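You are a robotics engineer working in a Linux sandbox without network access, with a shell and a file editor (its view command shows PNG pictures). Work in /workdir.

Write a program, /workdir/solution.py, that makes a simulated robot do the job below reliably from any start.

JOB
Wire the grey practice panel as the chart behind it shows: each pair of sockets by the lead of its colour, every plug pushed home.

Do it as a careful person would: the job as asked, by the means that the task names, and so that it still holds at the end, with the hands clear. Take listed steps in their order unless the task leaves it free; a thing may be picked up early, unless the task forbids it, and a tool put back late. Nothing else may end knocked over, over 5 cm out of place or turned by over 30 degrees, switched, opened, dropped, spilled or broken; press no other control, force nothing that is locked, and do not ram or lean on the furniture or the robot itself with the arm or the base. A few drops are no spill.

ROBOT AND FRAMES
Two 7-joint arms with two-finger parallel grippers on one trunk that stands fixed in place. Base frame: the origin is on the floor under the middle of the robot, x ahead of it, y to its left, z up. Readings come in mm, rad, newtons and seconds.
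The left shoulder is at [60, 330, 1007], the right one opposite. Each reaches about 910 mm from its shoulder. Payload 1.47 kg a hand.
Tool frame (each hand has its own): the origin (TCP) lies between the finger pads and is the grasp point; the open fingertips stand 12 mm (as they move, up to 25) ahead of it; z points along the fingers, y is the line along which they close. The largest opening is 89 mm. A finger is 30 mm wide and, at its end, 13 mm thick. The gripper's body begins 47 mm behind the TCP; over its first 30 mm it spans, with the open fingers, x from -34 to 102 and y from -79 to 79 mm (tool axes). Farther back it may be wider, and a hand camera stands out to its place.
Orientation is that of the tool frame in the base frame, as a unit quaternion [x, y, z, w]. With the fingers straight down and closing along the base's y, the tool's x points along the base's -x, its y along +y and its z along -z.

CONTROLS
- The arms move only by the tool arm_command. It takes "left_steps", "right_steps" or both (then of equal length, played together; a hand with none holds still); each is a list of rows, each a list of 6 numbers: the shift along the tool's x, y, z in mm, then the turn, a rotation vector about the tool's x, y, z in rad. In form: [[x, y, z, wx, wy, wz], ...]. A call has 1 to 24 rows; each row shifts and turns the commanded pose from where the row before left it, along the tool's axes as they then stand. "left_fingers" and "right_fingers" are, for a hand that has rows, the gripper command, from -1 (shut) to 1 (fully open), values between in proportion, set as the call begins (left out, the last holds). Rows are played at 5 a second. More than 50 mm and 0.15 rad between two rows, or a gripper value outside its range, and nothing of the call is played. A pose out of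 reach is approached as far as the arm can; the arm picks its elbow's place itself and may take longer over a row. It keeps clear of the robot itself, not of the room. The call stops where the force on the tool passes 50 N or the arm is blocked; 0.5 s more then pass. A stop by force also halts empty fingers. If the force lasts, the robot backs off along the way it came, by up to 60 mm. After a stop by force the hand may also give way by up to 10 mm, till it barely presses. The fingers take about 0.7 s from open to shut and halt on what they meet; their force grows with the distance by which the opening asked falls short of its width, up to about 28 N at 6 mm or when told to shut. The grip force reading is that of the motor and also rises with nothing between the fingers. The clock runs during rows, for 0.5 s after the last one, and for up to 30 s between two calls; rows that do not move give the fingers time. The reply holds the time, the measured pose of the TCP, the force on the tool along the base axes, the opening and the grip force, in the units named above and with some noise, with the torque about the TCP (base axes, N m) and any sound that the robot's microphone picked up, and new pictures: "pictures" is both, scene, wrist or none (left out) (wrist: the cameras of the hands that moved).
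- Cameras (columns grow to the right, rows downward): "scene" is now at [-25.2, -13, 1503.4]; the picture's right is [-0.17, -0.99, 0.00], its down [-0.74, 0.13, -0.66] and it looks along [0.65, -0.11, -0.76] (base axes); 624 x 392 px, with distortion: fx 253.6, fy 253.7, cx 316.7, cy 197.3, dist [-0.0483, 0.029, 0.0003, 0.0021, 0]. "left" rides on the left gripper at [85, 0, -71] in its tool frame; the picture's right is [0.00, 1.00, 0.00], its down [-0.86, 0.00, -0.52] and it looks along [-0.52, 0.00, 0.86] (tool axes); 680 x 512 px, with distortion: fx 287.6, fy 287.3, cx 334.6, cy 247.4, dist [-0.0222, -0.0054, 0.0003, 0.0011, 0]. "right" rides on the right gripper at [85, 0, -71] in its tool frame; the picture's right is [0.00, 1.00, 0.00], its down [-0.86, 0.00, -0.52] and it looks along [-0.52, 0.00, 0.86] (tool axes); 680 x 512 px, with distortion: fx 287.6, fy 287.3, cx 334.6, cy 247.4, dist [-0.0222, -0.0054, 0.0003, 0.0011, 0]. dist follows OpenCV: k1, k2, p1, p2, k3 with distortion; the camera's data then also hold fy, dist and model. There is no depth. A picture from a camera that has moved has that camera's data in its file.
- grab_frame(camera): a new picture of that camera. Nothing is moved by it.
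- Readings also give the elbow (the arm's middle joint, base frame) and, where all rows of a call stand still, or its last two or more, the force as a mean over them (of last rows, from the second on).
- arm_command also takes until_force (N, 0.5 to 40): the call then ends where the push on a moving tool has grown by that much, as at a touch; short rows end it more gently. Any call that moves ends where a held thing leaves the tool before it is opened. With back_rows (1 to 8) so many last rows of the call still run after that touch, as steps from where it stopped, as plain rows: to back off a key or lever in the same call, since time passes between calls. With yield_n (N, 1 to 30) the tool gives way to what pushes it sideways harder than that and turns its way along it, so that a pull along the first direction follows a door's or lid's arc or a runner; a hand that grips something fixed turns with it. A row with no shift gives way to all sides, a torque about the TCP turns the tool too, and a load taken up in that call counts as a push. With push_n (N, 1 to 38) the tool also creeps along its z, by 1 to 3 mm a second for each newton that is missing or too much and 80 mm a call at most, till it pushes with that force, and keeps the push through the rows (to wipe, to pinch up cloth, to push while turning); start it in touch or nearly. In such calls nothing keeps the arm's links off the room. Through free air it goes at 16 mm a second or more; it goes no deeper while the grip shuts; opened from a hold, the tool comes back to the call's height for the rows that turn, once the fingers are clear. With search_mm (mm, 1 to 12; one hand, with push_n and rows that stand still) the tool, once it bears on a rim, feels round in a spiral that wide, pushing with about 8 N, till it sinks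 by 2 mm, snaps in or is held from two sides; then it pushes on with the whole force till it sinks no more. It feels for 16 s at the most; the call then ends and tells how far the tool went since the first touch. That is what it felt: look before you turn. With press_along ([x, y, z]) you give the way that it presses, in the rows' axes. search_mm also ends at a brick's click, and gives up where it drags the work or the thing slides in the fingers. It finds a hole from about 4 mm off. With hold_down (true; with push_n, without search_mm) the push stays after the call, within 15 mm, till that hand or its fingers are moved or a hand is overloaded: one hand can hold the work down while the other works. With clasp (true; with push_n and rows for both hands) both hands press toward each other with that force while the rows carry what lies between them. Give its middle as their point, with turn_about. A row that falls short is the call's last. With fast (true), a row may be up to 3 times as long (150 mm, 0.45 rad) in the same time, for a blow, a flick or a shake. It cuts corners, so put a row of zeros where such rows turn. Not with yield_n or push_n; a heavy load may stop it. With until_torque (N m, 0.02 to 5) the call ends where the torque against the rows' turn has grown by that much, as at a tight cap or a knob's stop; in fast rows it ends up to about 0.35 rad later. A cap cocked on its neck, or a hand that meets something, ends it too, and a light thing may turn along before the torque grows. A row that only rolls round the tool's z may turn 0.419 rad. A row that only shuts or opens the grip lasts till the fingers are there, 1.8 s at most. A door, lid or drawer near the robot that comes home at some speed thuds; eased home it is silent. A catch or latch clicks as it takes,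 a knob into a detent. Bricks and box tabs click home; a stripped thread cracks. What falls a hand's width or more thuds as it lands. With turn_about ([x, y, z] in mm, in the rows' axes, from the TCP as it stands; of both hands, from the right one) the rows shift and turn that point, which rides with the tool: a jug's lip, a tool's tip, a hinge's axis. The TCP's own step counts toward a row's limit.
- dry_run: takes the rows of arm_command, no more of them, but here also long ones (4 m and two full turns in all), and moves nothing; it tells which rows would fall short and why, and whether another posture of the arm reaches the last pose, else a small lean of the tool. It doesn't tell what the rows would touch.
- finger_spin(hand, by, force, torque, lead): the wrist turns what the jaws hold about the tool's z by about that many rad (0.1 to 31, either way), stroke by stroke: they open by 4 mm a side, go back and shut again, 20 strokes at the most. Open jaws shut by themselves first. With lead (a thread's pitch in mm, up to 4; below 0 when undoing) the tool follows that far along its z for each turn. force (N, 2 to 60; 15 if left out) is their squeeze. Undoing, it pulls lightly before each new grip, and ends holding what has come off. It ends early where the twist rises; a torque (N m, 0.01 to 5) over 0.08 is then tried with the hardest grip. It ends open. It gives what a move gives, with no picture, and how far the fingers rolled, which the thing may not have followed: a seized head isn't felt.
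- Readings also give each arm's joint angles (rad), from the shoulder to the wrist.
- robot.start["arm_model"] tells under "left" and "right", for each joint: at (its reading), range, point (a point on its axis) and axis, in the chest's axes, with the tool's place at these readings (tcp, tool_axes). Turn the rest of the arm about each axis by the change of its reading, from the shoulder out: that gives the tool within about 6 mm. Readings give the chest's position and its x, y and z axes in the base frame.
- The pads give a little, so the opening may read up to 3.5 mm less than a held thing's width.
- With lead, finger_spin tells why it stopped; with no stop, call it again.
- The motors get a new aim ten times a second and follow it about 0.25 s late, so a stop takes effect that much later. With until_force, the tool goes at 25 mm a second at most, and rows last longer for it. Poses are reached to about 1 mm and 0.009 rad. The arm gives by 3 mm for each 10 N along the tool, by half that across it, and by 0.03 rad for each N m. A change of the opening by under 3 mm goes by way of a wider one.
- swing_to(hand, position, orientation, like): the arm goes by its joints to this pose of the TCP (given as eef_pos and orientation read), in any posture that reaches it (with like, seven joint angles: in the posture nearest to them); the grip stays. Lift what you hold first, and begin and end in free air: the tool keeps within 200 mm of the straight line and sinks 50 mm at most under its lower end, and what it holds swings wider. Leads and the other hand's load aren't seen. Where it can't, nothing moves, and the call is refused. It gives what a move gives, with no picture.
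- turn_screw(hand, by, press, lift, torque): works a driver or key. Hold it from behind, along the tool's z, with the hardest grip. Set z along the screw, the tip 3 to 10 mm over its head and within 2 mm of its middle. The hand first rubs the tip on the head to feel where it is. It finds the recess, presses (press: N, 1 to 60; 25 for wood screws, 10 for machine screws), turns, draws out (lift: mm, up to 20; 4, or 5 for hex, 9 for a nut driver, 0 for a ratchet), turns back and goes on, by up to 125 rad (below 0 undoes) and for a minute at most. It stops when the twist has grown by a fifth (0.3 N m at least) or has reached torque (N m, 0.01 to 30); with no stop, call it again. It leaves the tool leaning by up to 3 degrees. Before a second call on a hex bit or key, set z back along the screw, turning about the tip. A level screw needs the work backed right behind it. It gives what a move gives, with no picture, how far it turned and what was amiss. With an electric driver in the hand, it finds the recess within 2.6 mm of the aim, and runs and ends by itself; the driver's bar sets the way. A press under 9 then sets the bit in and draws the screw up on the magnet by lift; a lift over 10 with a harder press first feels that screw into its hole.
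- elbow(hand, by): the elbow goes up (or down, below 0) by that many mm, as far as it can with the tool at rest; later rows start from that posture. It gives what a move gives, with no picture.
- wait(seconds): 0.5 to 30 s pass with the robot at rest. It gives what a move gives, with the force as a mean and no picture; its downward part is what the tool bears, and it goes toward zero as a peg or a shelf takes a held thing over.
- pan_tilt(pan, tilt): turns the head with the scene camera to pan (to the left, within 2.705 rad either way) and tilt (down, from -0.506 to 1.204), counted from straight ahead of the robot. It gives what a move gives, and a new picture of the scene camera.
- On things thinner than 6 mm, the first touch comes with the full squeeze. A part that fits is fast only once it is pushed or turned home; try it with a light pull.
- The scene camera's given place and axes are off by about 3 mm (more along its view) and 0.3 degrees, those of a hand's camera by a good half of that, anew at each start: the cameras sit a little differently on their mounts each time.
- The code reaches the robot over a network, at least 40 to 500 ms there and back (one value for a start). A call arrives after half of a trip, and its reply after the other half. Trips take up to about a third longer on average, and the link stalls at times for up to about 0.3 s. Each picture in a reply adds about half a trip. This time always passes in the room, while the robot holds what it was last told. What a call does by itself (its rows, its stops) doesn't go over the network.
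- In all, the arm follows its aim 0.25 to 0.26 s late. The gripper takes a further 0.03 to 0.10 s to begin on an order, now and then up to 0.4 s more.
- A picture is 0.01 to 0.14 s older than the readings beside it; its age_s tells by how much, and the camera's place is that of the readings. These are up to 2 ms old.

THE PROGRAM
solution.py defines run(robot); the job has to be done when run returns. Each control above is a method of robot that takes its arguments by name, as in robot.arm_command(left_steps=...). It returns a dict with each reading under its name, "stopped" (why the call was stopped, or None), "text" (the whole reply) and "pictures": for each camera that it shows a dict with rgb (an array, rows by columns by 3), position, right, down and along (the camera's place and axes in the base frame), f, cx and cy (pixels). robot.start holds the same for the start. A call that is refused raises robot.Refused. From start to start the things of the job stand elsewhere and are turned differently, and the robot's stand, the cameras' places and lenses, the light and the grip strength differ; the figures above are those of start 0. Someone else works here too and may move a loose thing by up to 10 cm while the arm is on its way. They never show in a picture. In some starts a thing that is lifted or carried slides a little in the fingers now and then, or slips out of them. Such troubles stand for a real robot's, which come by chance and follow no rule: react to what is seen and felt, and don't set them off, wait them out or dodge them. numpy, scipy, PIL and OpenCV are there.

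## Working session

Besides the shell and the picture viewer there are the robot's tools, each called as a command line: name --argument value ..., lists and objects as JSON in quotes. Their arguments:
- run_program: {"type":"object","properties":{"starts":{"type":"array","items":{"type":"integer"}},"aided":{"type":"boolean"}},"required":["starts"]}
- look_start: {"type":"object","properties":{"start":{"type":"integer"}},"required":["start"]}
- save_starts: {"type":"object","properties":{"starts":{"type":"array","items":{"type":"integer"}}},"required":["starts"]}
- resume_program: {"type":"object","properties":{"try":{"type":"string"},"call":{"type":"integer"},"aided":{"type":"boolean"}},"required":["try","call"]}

Start 0 reads:
time_s: 0.0
left_eef_pos: [388.9, 44.1, 1083.4]
left_orientation: [0.0, 1.0, 0.0, 0.0]
left_ft_force: [0.5, 0.9, -0.3]
left_ft_torque: [-0.02, -0.04, -0.04]
left_grip_width: 88.8
left_grip_force: 0.0
left_joint angles: [0.646, -0.145, 0.065, 1.866, 0.009, 1.421, -2.433]
left_elbow: [68.5, 322.6, 1304.3]
right_eef_pos: [329.5, -211.5, 1123.0]
right_orientation: [0.0, 1.0, 0.0, 0.0]
right_ft_force: [-0.6, -1.0, -0.8]
right_ft_torque: [0.0, 0.0, 0.03]
right_grip_width: 88.8
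right_grip_force: 0.0
right_joint angles: [1.105, -0.686, -0.429, 2.115, -0.267, 1.663, -2.403]
right_elbow: [11.6, -473.2, 1264.4]
chest position: [0.1, -0.2, 1007.1]
chest axes: [[1.0, 0.0004, 0.0], [-0.0004, 1.0, 0.0], [0.0, 0.0, 1.0]]
head pan, tilt: [-0.168, 0.857]
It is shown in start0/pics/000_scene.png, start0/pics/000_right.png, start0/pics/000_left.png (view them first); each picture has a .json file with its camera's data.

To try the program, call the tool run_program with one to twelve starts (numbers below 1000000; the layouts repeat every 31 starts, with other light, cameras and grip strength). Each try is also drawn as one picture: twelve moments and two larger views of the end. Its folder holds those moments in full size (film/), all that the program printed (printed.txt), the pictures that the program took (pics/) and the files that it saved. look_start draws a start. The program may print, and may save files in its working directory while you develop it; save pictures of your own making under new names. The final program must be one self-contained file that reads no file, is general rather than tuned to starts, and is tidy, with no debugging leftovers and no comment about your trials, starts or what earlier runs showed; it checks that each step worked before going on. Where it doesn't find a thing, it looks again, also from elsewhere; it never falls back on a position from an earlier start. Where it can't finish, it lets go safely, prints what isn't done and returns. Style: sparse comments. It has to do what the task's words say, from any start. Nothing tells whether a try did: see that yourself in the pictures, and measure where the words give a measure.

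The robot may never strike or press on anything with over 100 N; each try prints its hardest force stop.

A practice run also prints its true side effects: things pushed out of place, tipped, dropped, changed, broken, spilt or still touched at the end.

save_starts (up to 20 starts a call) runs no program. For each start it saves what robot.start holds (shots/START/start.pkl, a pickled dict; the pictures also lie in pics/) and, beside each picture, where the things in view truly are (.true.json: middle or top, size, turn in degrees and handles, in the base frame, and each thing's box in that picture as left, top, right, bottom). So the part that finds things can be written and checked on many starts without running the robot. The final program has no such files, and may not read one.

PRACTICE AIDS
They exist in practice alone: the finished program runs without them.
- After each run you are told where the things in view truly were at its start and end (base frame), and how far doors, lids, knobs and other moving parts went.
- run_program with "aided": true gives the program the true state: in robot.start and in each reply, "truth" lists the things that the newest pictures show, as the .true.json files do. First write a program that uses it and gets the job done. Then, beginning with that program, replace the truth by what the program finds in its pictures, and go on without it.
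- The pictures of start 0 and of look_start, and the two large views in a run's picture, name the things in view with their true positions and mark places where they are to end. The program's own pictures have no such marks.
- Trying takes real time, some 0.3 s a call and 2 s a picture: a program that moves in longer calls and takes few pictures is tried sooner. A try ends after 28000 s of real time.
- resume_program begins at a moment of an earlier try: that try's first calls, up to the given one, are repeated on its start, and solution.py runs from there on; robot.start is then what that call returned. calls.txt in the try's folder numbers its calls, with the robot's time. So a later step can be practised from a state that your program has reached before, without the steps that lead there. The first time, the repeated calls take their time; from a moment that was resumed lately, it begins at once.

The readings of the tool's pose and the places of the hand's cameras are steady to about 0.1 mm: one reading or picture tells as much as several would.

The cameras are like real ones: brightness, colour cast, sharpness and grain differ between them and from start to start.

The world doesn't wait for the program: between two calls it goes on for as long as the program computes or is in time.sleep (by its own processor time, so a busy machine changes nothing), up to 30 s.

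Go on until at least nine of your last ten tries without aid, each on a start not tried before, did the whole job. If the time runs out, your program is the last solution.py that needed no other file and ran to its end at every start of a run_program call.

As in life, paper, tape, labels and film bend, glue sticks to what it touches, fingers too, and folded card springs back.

```bash
cd /workdir; ls -laR . | head -50; cat start0/pics/*.json; nproc; free -g; python3 -c "import cv2, scipy, numpy; print(cv2.__version__, scipy.__version__, numpy.__version__)"
```

```text
.:
total 16
drwxr-xr-x  4 agent agent 4096 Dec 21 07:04 .
drwxr-xr-x 22 root  root  4096 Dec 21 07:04 ..
drwxr-xr-x  2 agent agent 4096 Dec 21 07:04 pics
drwxr-xr-x  3 agent agent 4096 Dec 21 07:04 start0

./pics:
total 8
drwxr-xr-x 2 agent agent 4096 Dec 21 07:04 .
drwxr-xr-x 4 agent agent 4096 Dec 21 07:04 ..

./start0:
total 12
drwxr-xr-x 3 agent agent 4096 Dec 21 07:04 .
drwxr-xr-x 4 agent agent 4096 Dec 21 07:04 ..
drwxr-xr-x 2 agent agent 4096 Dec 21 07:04 pics

./start0/pics:
total 1240
drwxr-xr-x 2 agent agent   4096 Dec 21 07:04 .
drwxr-xr-x 3 agent agent   4096 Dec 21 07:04 ..
-rw-r--r-- 1 agent agent    273 Jan  1  1970 000_left.json
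-rw-r--r-- 1 agent agent 444102 Jan  1  1970 000_left.png
-rw-r--r-- 1 agent agent    272 Jan  1  1970 000_right.json
-rw-r--r-- 1 agent agent 461887 Jan  1  1970 000_right.png
-rw-r--r-- 1 agent agent    273 Jan  1  1970 000_scene.json
-rw-r--r-- 1 agent agent 339023 Jan  1  1970 000_scene.png
{"position": [304.4, 44.3, 1153.5], "right": [-0.0001, 1.0, -0.0008], "down": [0.8563, 0.0004, 0.5165], "along": [0.5165, -0.0006, -0.8563], "f": 287.6, "cx": 334.6, "cy": 247.4, "fy": 287.3, "dist": [-0.0222, -0.0054, 0.0003, 0.0011, 0], "model": "radial", "age_s": 0.019}{"position": [245.7, -210.9, 1194.6], "right": [-0.0, 1.0, -0.0004], "down": [0.8564, 0.0003, 0.5164], "along": [0.5164, -0.0004, -0.8564], "f": 287.6, "cx": 334.6, "cy": 247.4, "fy": 287.3, "dist": [-0.0222, -0.0054, 0.0003, 0.0011, 0], "model": "radial", "age_s": 0.032}{"position": [-25.2, -13.0, 1503.4], "right": [-0.1664, -0.9861, 0.0], "down": [-0.7448, 0.1257, -0.6553], "along": [0.6462, -0.109, -0.7553], "f": 253.6, "cx": 316.7, "cy": 197.3, "fy": 253.7, "dist": [-0.0483, 0.029, 0.0003, 0.0021, 0], "model": "radial", "age_s": 0.026}2
               total        used        free      shared  buff/cache   available
Mem:               3           0           3           0           0           3
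Swap:              0           0           0
4.12.0 1.16.1 2.3.5
```

View /workdir/start0/pics/000_scene.png

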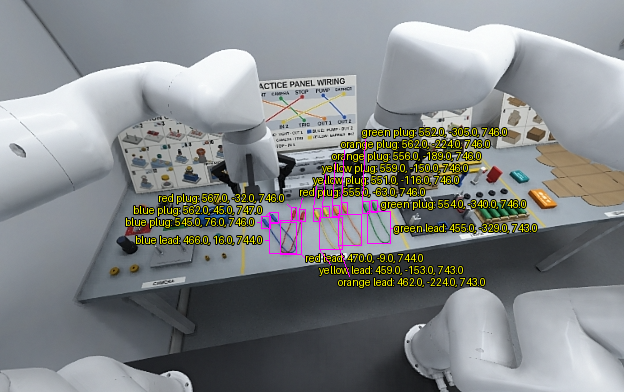

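View /workdir/start0/pics/000_right.png

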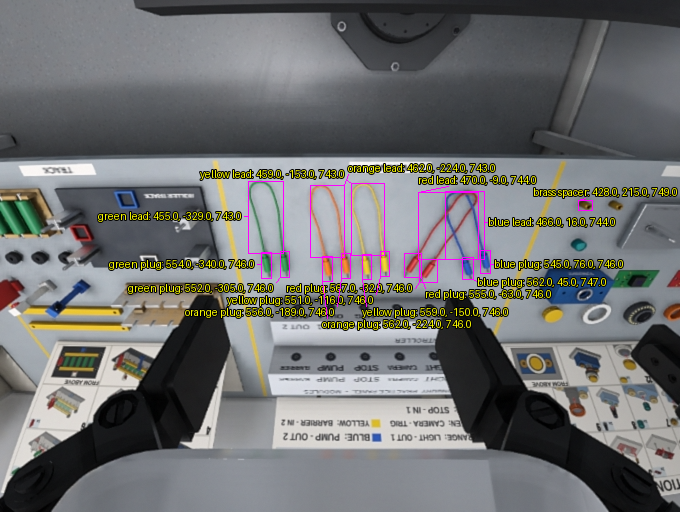

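View /workdir/start0/pics/000_left.png

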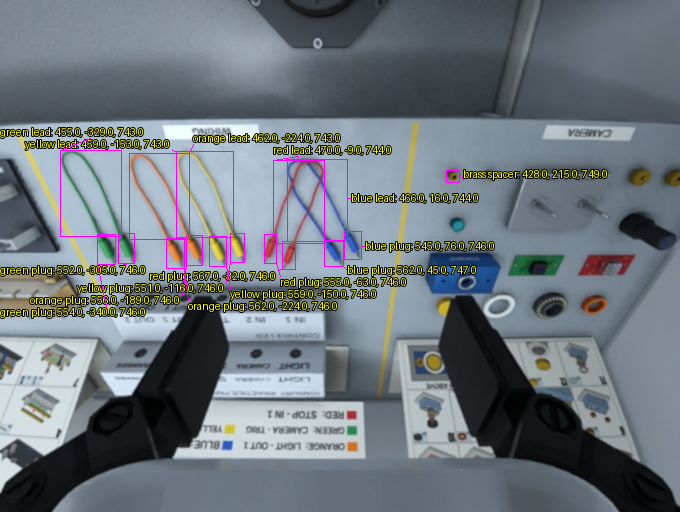

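save_starts --starts '[0,1,2,3,4,5,6,7,8,9,10,11,12,13,14,15]'

```text
shots/0: start.pkl, pics/000_scene.true.json, pics/000_right.true.json, pics/000_left.true.json
shots/1: start.pkl, pics/000_scene.true.json, pics/000_right.true.json, pics/000_left.true.json
shots/2: start.pkl, pics/000_scene.true.json, pics/000_right.true.json, pics/000_left.true.json
shots/3: start.pkl, pics/000_scene.true.json, pics/000_right.true.json, pics/000_left.true.json
shots/4: start.pkl, pics/000_scene.true.json, pics/000_right.true.json, pics/000_left.true.json
shots/5: start.pkl, pics/000_scene.true.json, pics/000_right.true.json, pics/000_left.true.json
shots/6: start.pkl, pics/000_scene.true.json, pics/000_right.true.json, pics/000_left.true.json
shots/7: start.pkl, pics/000_scene.true.json, pics/000_right.true.json, pics/000_left.true.json
shots/8: start.pkl, pics/000_scene.true.json, pics/000_right.true.json, pics/000_left.true.json
shots/9: start.pkl, pics/000_scene.true.json, pics/000_right.true.json, pics/000_left.true.json
shots/10: start.pkl, pics/000_scene.true.json, pics/000_right.true.json, pics/000_left.true.json
shots/11: start.pkl, pics/000_scene.true.json, pics/000_right.true.json, pics/000_left.true.json
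shots/12: start.pkl, pics/000_scene.true.json, pics/000_right.true.json, pics/000_left.true.json
shots/13: start.pkl, pics/000_scene.true.json, pics/000_right.true.json, pics/000_left.true.json
shots/14: start.pkl, pics/000_scene.true.json, pics/000_right.true.json, pics/000_left.true.json
shots/15: start.pkl, pics/000_scene.true.json, pics/000_right.true.json, pics/000_left.true.json
```

look_start --start 1

```text
time_s: 0.0
left_eef_pos: [377.1, 105.9, 1143.1]
left_orientation: [-0.001, 1.0, 0.0, 0.0]
left_ft_force: [-0.3, 0.1, -0.2]
left_ft_torque: [0.02, 0.01, 0.01]
left_grip_width: 88.7
left_grip_force: 0.0
left_joint angles: [0.876, -0.279, -0.211, 1.815, -0.058, 1.599, -2.47]
left_elbow: [49.6, 360.4, 1300.6]
right_eef_pos: [396.8, -237.8, 1104.2]
right_orientation: [-0.001, 1.0, 0.0, 0.0]
right_ft_force: [-1.0, 0.1, 0.3]
right_ft_torque: [0.0, -0.01, -0.01]
right_grip_width: 89.0
right_grip_force: 0.0
right_joint angles: [1.349, -0.661, -0.731, 2.039, -0.424, 1.623, -2.435]
right_elbow: [60.6, -485.4, 1264.0]
chest position: [-0.1, -0.0, 1007.0]
chest axes: [[1.0, 0.0004, 0.0], [-0.0004, 1.0, 0.0], [0.0, 0.0, 1.0]]
head pan, tilt: [-0.028, 0.932]
pictures: runs/002_start1/pics/000_scene.png, runs/002_start1/pics/000_right.png, runs/002_start1/pics/000_left.png
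```

```bash
cd /workdir; ls -R shots/0; cat shots/0/pics/000_scene.true.json; echo; python3 -c "
import pickle
s=pickle.load(open('shots/0/start.pkl','rb'))
for k,v in s.items():
    if k=='pictures':
        for c,p in v.items(): print(c,{a:(b if a!='rgb' else b.shape) for a,b in p.items()})
    else: print(k,repr(v))
"
```

```text
shots/0:
pics
start.pkl

shots/0/pics:
000_left.json
000_left.png
000_left.true.json
000_right.json
000_right.png
000_right.true.json
000_scene.json
000_scene.png
000_scene.true.json
{"time_s": 0.0, "things": [{"name": "blue lead", "centre": [466.0, 16.0, 744.0], "corners": [[408.0, 1.0, 744.0], [418.0, -20.0, 742.0], [537.0, 32.0, 747.0], [520.0, 63.0, 746.0]], "top_z": 747.0, "box": [269, 222, 296, 253]}, {"name": "blue plug", "centre": [545.0, 76.0, 746.0], "size": [13.0, 13.0, 58.0], "yaw": -64.0, "tilt": 90, "foot_top_z": [739.0, 754.0], "box": [261, 216, 270, 228]}, {"name": "blue plug", "centre": [562.0, 45.0, 747.0], "size": [13.0, 13.0, 58.0], "yaw": -62.0, "tilt": 89, "foot_top_z": [739.0, 754.0], "box": [269, 212, 278, 223]}, {"name": "red lead", "centre": [470.0, -9.0, 744.0], "corners": [[411.0, 0.0, 748.0], [529.0, -53.0, 746.0], [541.0, -21.0, 746.0], [421.0, 28.0, 743.0]], "top_z": 748.0, "box": [280, 220, 301, 254]}, {"name": "red plug", "centre": [567.0, -32.0, 746.0], "size": [13.0, 13.0, 58.0], "yaw": -112.0, "tilt": 90, "foot_top_z": [739.0, 754.0], "box": [291, 207, 296, 220]}, {"name": "red plug", "centre": [555.0, -63.0, 746.0], "size": [13.0, 13.0, 58.0], "yaw": -112.0, "tilt": 90, "foot_top_z": [739.0, 754.0], "box": [299, 209, 305, 221]}, {"name": "yellow lead", "centre": [459.0, -153.0, 743.0], "corners": [[399.0, -155.0, 742.0], [405.0, -178.0, 742.0], [531.0, -156.0, 746.0], [524.0, -121.0, 746.0]], "top_z": 746.0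, "box": [319, 217, 342, 249]}, {"name": "yellow plug", "centre": [551.0, -116.0, 746.0], "size": [13.0, 13.0, 58.0], "yaw": -78.0, "tilt": 90, "foot_top_z": [740.0, 753.0], "box": [313, 208, 320, 221]}, {"name": "yellow plug", "centre": [559.0, -150.0, 746.0], "size": [13.0, 13.0, 58.0], "yaw": -78.0, "tilt": 90, "foot_top_z": [740.0, 753.0], "box": [322, 206, 329, 217]}, {"name": "orange lead", "centre": [462.0, -224.0, 743.0], "corners": [[402.0, -224.0, 742.0], [408.0, -247.0, 742.0], [534.0, -229.0, 746.0], [528.0, -194.0, 746.0]], "top_z": 746.0, "box": [338, 214, 361, 245]}, {"name": "orange plug", "centre": [556.0, -189.0, 746.0], "size": [13.0, 13.0, 58.0], "yaw": -80.0, "tilt": 90, "foot_top_z": [740.0, 753.0], "box": [332, 205, 339, 216]}, {"name": "orange plug", "centre": [562.0, -224.0, 746.0], "size": [13.0, 13.0, 58.0], "yaw": -80.0, "tilt": 90, "foot_top_z": [740.0, 753.0], "box": [341, 202, 347, 214]}, {"name": "green lead", "centre": [455.0, -329.0, 743.0], "corners": [[396.0, -322.0, 742.0], [401.0, -349.0, 742.0], [526.0, -342.0, 746.0], [524.0, -307.0, 746.0]], "top_z": 746.0, "box": [367, 211, 390, 243]}, {"name": "green plug", "centre": [552.0, -305.0, 746.0], "size": [13.0, 13.0, 58.0], "yaw": -87.0, "tilt": 90, "foot_top_z": [740.0, 753.0], "box": [362, 201, 369, 213]}, {"name": "green plug", "centre": [554.0, -340.0, 746.0], "size": [13.0, 13.0, 58.0], "yaw": -87.0, "tilt": 90, "foot_top_z": [740.0, 753.0], "box": [371, 200, 377, 212]}, {"name": "brass spacer", "centre": [428.0, 215.0, 749.0], "size": [12.0, 12.0, 18.0], "yaw": -90.0, "tilt": 0, "foot_top_z": [740.0, 758.0]}]}
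stopped None
text 'time_s: 0.0\nleft_eef_pos: [388.9, 44.1, 1083.4]\nleft_orientation: [0.0, 1.0, 0.0, 0.0]\nleft_ft_force: [0.5, 0.9, -0.3]\nleft_ft_torque: [-0.02, -0.04, -0.04]\nleft_grip_width: 88.8\nleft_grip_force: 0.0\nleft_joint angles: [0.646, -0.145, 0.065, 1.866, 0.009, 1.421, -2.433]\nleft_elbow: [68.5, 322.6, 1304.3]\nright_eef_pos: [329.5, -211.5, 1123.0]\nright_orientation: [0.0, 1.0, 0.0, 0.0]\nright_ft_force: [-0.6, -1.0, -0.8]\nright_ft_torque: [0.0, 0.0, 0.03]\nright_grip_width: 88.8\nright_grip_force: 0.0\nright_joint angles: [1.105, -0.686, -0.429, 2.115, -0.267, 1.663, -2.403]\nright_elbow: [11.6, -473.2, 1264.4]\nchest position: [0.1, -0.2, 1007.1]\nchest axes: [[1.0, 0.0004, 0.0], [-0.0004, 1.0, 0.0], [0.0, 0.0, 1.0]]\nhead pan, tilt: [-0.168, 0.857]'
time_s 0.0
left_eef_pos [388.9, 44.1, 1083.4]
left_orientation [0.0, 1.0, 0.0, 0.0]
left_ft_force [0.5, 0.9, -0.3]
left_ft_torque [-0.02, -0.04, -0.04]
left_grip_width 88.8
left_grip_force 0.0
left_joint angles [0.646, -0.145, 0.065, 1.866, 0.009, 1.421, -2.433]
left_elbow [68.5, 322.6, 1304.3]
right_eef_pos [329.5, -211.5, 1123.0]
right_orientation [0.0, 1.0, 0.0, 0.0]
right_ft_force [-0.6, -1.0, -0.8]
right_ft_torque [0.0, 0.0, 0.03]
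right_grip_width 88.8
right_grip_force 0.0
right_joint angles [1.105, -0.686, -0.429, 2.115, -0.267, 1.663, -2.403]
right_elbow [11.6, -473.2, 1264.4]
chest position [0.1, -0.2, 1007.1]
chest axes [[1.0, 0.0004, 0.0], [-0.0004, 1.0, 0.0], [0.0, 0.0, 1.0]]
head pan, tilt [-0.168, 0.857]
scene {'position': array([ -25.2,  -13. , 1503.4]), 'right': array([-0.1664, -0.9861,  0.    ]), 'down': array([-0.7448,  0.1257, -0.6553]), 'along': array([ 0.6462, -0.109 , -0.7553]), 'f': 253.6, 'cx': 316.7, 'cy': 197.3, 'fy': 253.7, 'dist': array([-0.0483,  0.029 ,  0.0003,  0.0021,  0.    ]), 'model': 'radial', 'age_s': 0.026, 'rgb': (392, 624, 3)}
right {'position': array([ 245.7, -210.9, 1194.6]), 'right': array([-0.e+00,  1.e+00, -4.e-04]), 'down': array([8.564e-01, 3.000e-04, 5.164e-01]), 'along': array([ 5.164e-01, -4.000e-04, -8.564e-01]), 'f': 287.6, 'cx': 334.6, 'cy': 247.4, 'fy': 287.3, 'dist': array([-0.0222, -0.0054,  0.0003,  0.0011,  0.    ]), 'model': 'radial', 'age_s': 0.032, 'rgb': (512, 680, 3)}
left {'position': array([ 304.4,   44.3, 1153.5]), 'right': array([-1.e-04,  1.e+00, -8.e-04]), 'down': array([8.563e-01, 4.000e-04, 5.165e-01]), 'along': array([ 5.165e-01, -6.000e-04, -8.563e-01]), 'f': 287.6, 'cx': 334.6, 'cy': 247.4, 'fy': 287.3, 'dist': array([-0.0222, -0.0054,  0.0003,  0.0011,  0.    ]), 'model': 'radial', 'age_s': 0.019, 'rgb': (512, 680, 3)}
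arm_model {'left': {'at': [0.64577, -0.14469, 0.06388, 1.86523, 0.00925, 1.42087, -2.43369], 'range': [[-3.05433, 3.05433], [-2.02458, 2.05949], [-3.05433, 3.05433], [-0.05236, 3.15905], [-3.05433, 3.05433], [-1.65806, 3.10669], [-3.05433, 3.05433]], 'point': [[60.0, 330.0, 0.0], [60.0, 330.0, 0.0], [26.3, 355.4, 289.9], [65.6, 321.6, 297.5], [331.4, 93.4, 323.0], [331.4, 93.4, 323.0], [389.1, 44.0, 226.0]], 'axis': [[0.0, 0.0, -1.0], [0.6018, 0.7986, 0.0], [0.1152, -0.0868, -0.9895], [0.651, 0.7591, 0.0092], [-0.7515, 0.6426, 0.1494], [0.6499, 0.76, 0.0], [0.0, 0.0, 1.0]], 'slides': [False, False, False, False, False, False, False], 'tcp': [389.1, 44.0, 76.2], 'tool_axes': [[-1.0, -0.0004, 0.0], [-0.0004, 1.0, 0.0], [0.0, 0.0, -1.0]]}, 'right': {'at': [1.10462, -0.68644, -0.42953, 2.11569, -0.26791, 1.66312, -2.40297], 'range': [[-3.05433, 3.05433], [-2.02458, 2.05949], [-3.05433, 3.05433], [-0.05236, 3.15905], [-3.05433, 3.05433], [-1.65806, 3.10669], [-3.05433, 3.05433]], 'point': [[60.0, -330.0, 0.0], [60.0, -330.0, 0.0], [-23.5, -495.9, 226.6], [12.7, -472.8, 256.9], [273.5, -262.9, 362.8], [273.5, -262.9, 362.8], [329.6, -211.7, 265.8]], 'axis': [[0.0, 0.0, 1.0], [-0.8933, 0.4494, 0.0], [-0.2849, -0.5662, 0.7735], [-0.6674, 0.6963, 0.2639], [0.736, 0.6707, 0.0919], [-0.6735, 0.7392, 0.0004], [-0.0005, 0.0001, -1.0]], 'slides': [False, False, False, False, False, False, False], 'tcp': [329.6, -211.7, 116.0], 'tool_axes': [[-1.0, -0.0004, 0.0005], [-0.0004, 1.0, 0.0001], [-0.0005, 0.0001, -1.0]]}}
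```

View /workdir/runs/002_start1/pics/000_scene.png

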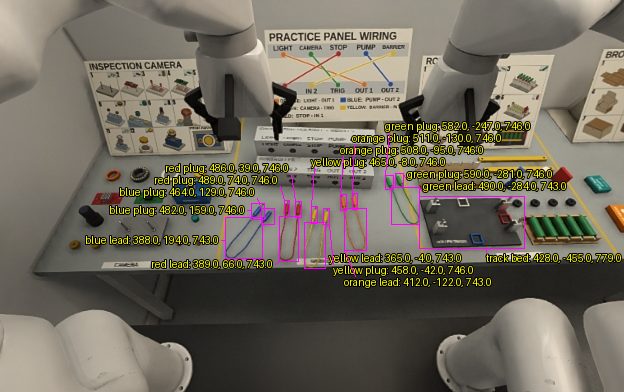

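save_starts --starts '[16,17,18,19,20,21,22,23,24,25,26,27,28,29,30]'

```text
shots/16: start.pkl, pics/000_scene.true.json, pics/000_right.true.json, pics/000_left.true.json
shots/17: start.pkl, pics/000_scene.true.json, pics/000_right.true.json, pics/000_left.true.json
shots/18: start.pkl, pics/000_scene.true.json, pics/000_right.true.json, pics/000_left.true.json
shots/19: start.pkl, pics/000_scene.true.json, pics/000_right.true.json, pics/000_left.true.json
shots/20: start.pkl, pics/000_scene.true.json, pics/000_right.true.json, pics/000_left.true.json
shots/21: start.pkl, pics/000_scene.true.json, pics/000_right.true.json, pics/000_left.true.json
shots/22: start.pkl, pics/000_scene.true.json, pics/000_right.true.json, pics/000_left.true.json
shots/23: start.pkl, pics/000_scene.true.json, pics/000_right.true.json, pics/000_left.true.json
shots/24: start.pkl, pics/000_scene.true.json, pics/000_right.true.json, pics/000_left.true.json
shots/25: start.pkl, pics/000_scene.true.json, pics/000_right.true.json, pics/000_left.true.json
shots/26: start.pkl, pics/000_scene.true.json, pics/000_right.true.json, pics/000_left.true.json
shots/27: start.pkl, pics/000_scene.true.json, pics/000_right.true.json, pics/000_left.true.json
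shots/28: start.pkl, pics/000_scene.true.json, pics/000_right.true.json, pics/000_left.true.json
shots/29: start.pkl, pics/000_scene.true.json, pics/000_right.true.json, pics/000_left.true.json
shots/30: start.pkl, pics/000_scene.true.json, pics/000_right.true.json, pics/000_left.true.json
```

```bash
cd /workdir; mkdir -p v; cat > mont.py <<'E'
import pickle, cv2, numpy as np, sys
def load(i): return pickle.load(open(f'shots/{i}/start.pkl','rb'))
if __name__=='__main__':
    for name,rng in (('a',range(0,9)),('b',range(9,18)),('c',range(18,27)),('d',range(27,31))):
        ims=[]
        for i in rng:
            im=load(i)['pictures']['scene']['rgb'][:,:,::-1].copy()
            cv2.putText(im,str(i),(5,20),0,0.7,(0,0,255),2)
            ims.append(im)
        while len(ims)<9: ims.append(np.zeros_like(ims[0]))
        cv2.imwrite(f'v/scene_{name}.png',np.vstack([np.hstack(ims[k:k+3]) for k in (0,3,6)]))
    im=load(1)['pictures']['scene']['rgb'][:,:,::-1]
    cv2.imwrite('v/s1.png',cv2.resize(im[20:280,200:460],None,fx=4,fy=4,interpolation=cv2.INTER_CUBIC))
E
python3 mont.py
```

```text
(no output)
```

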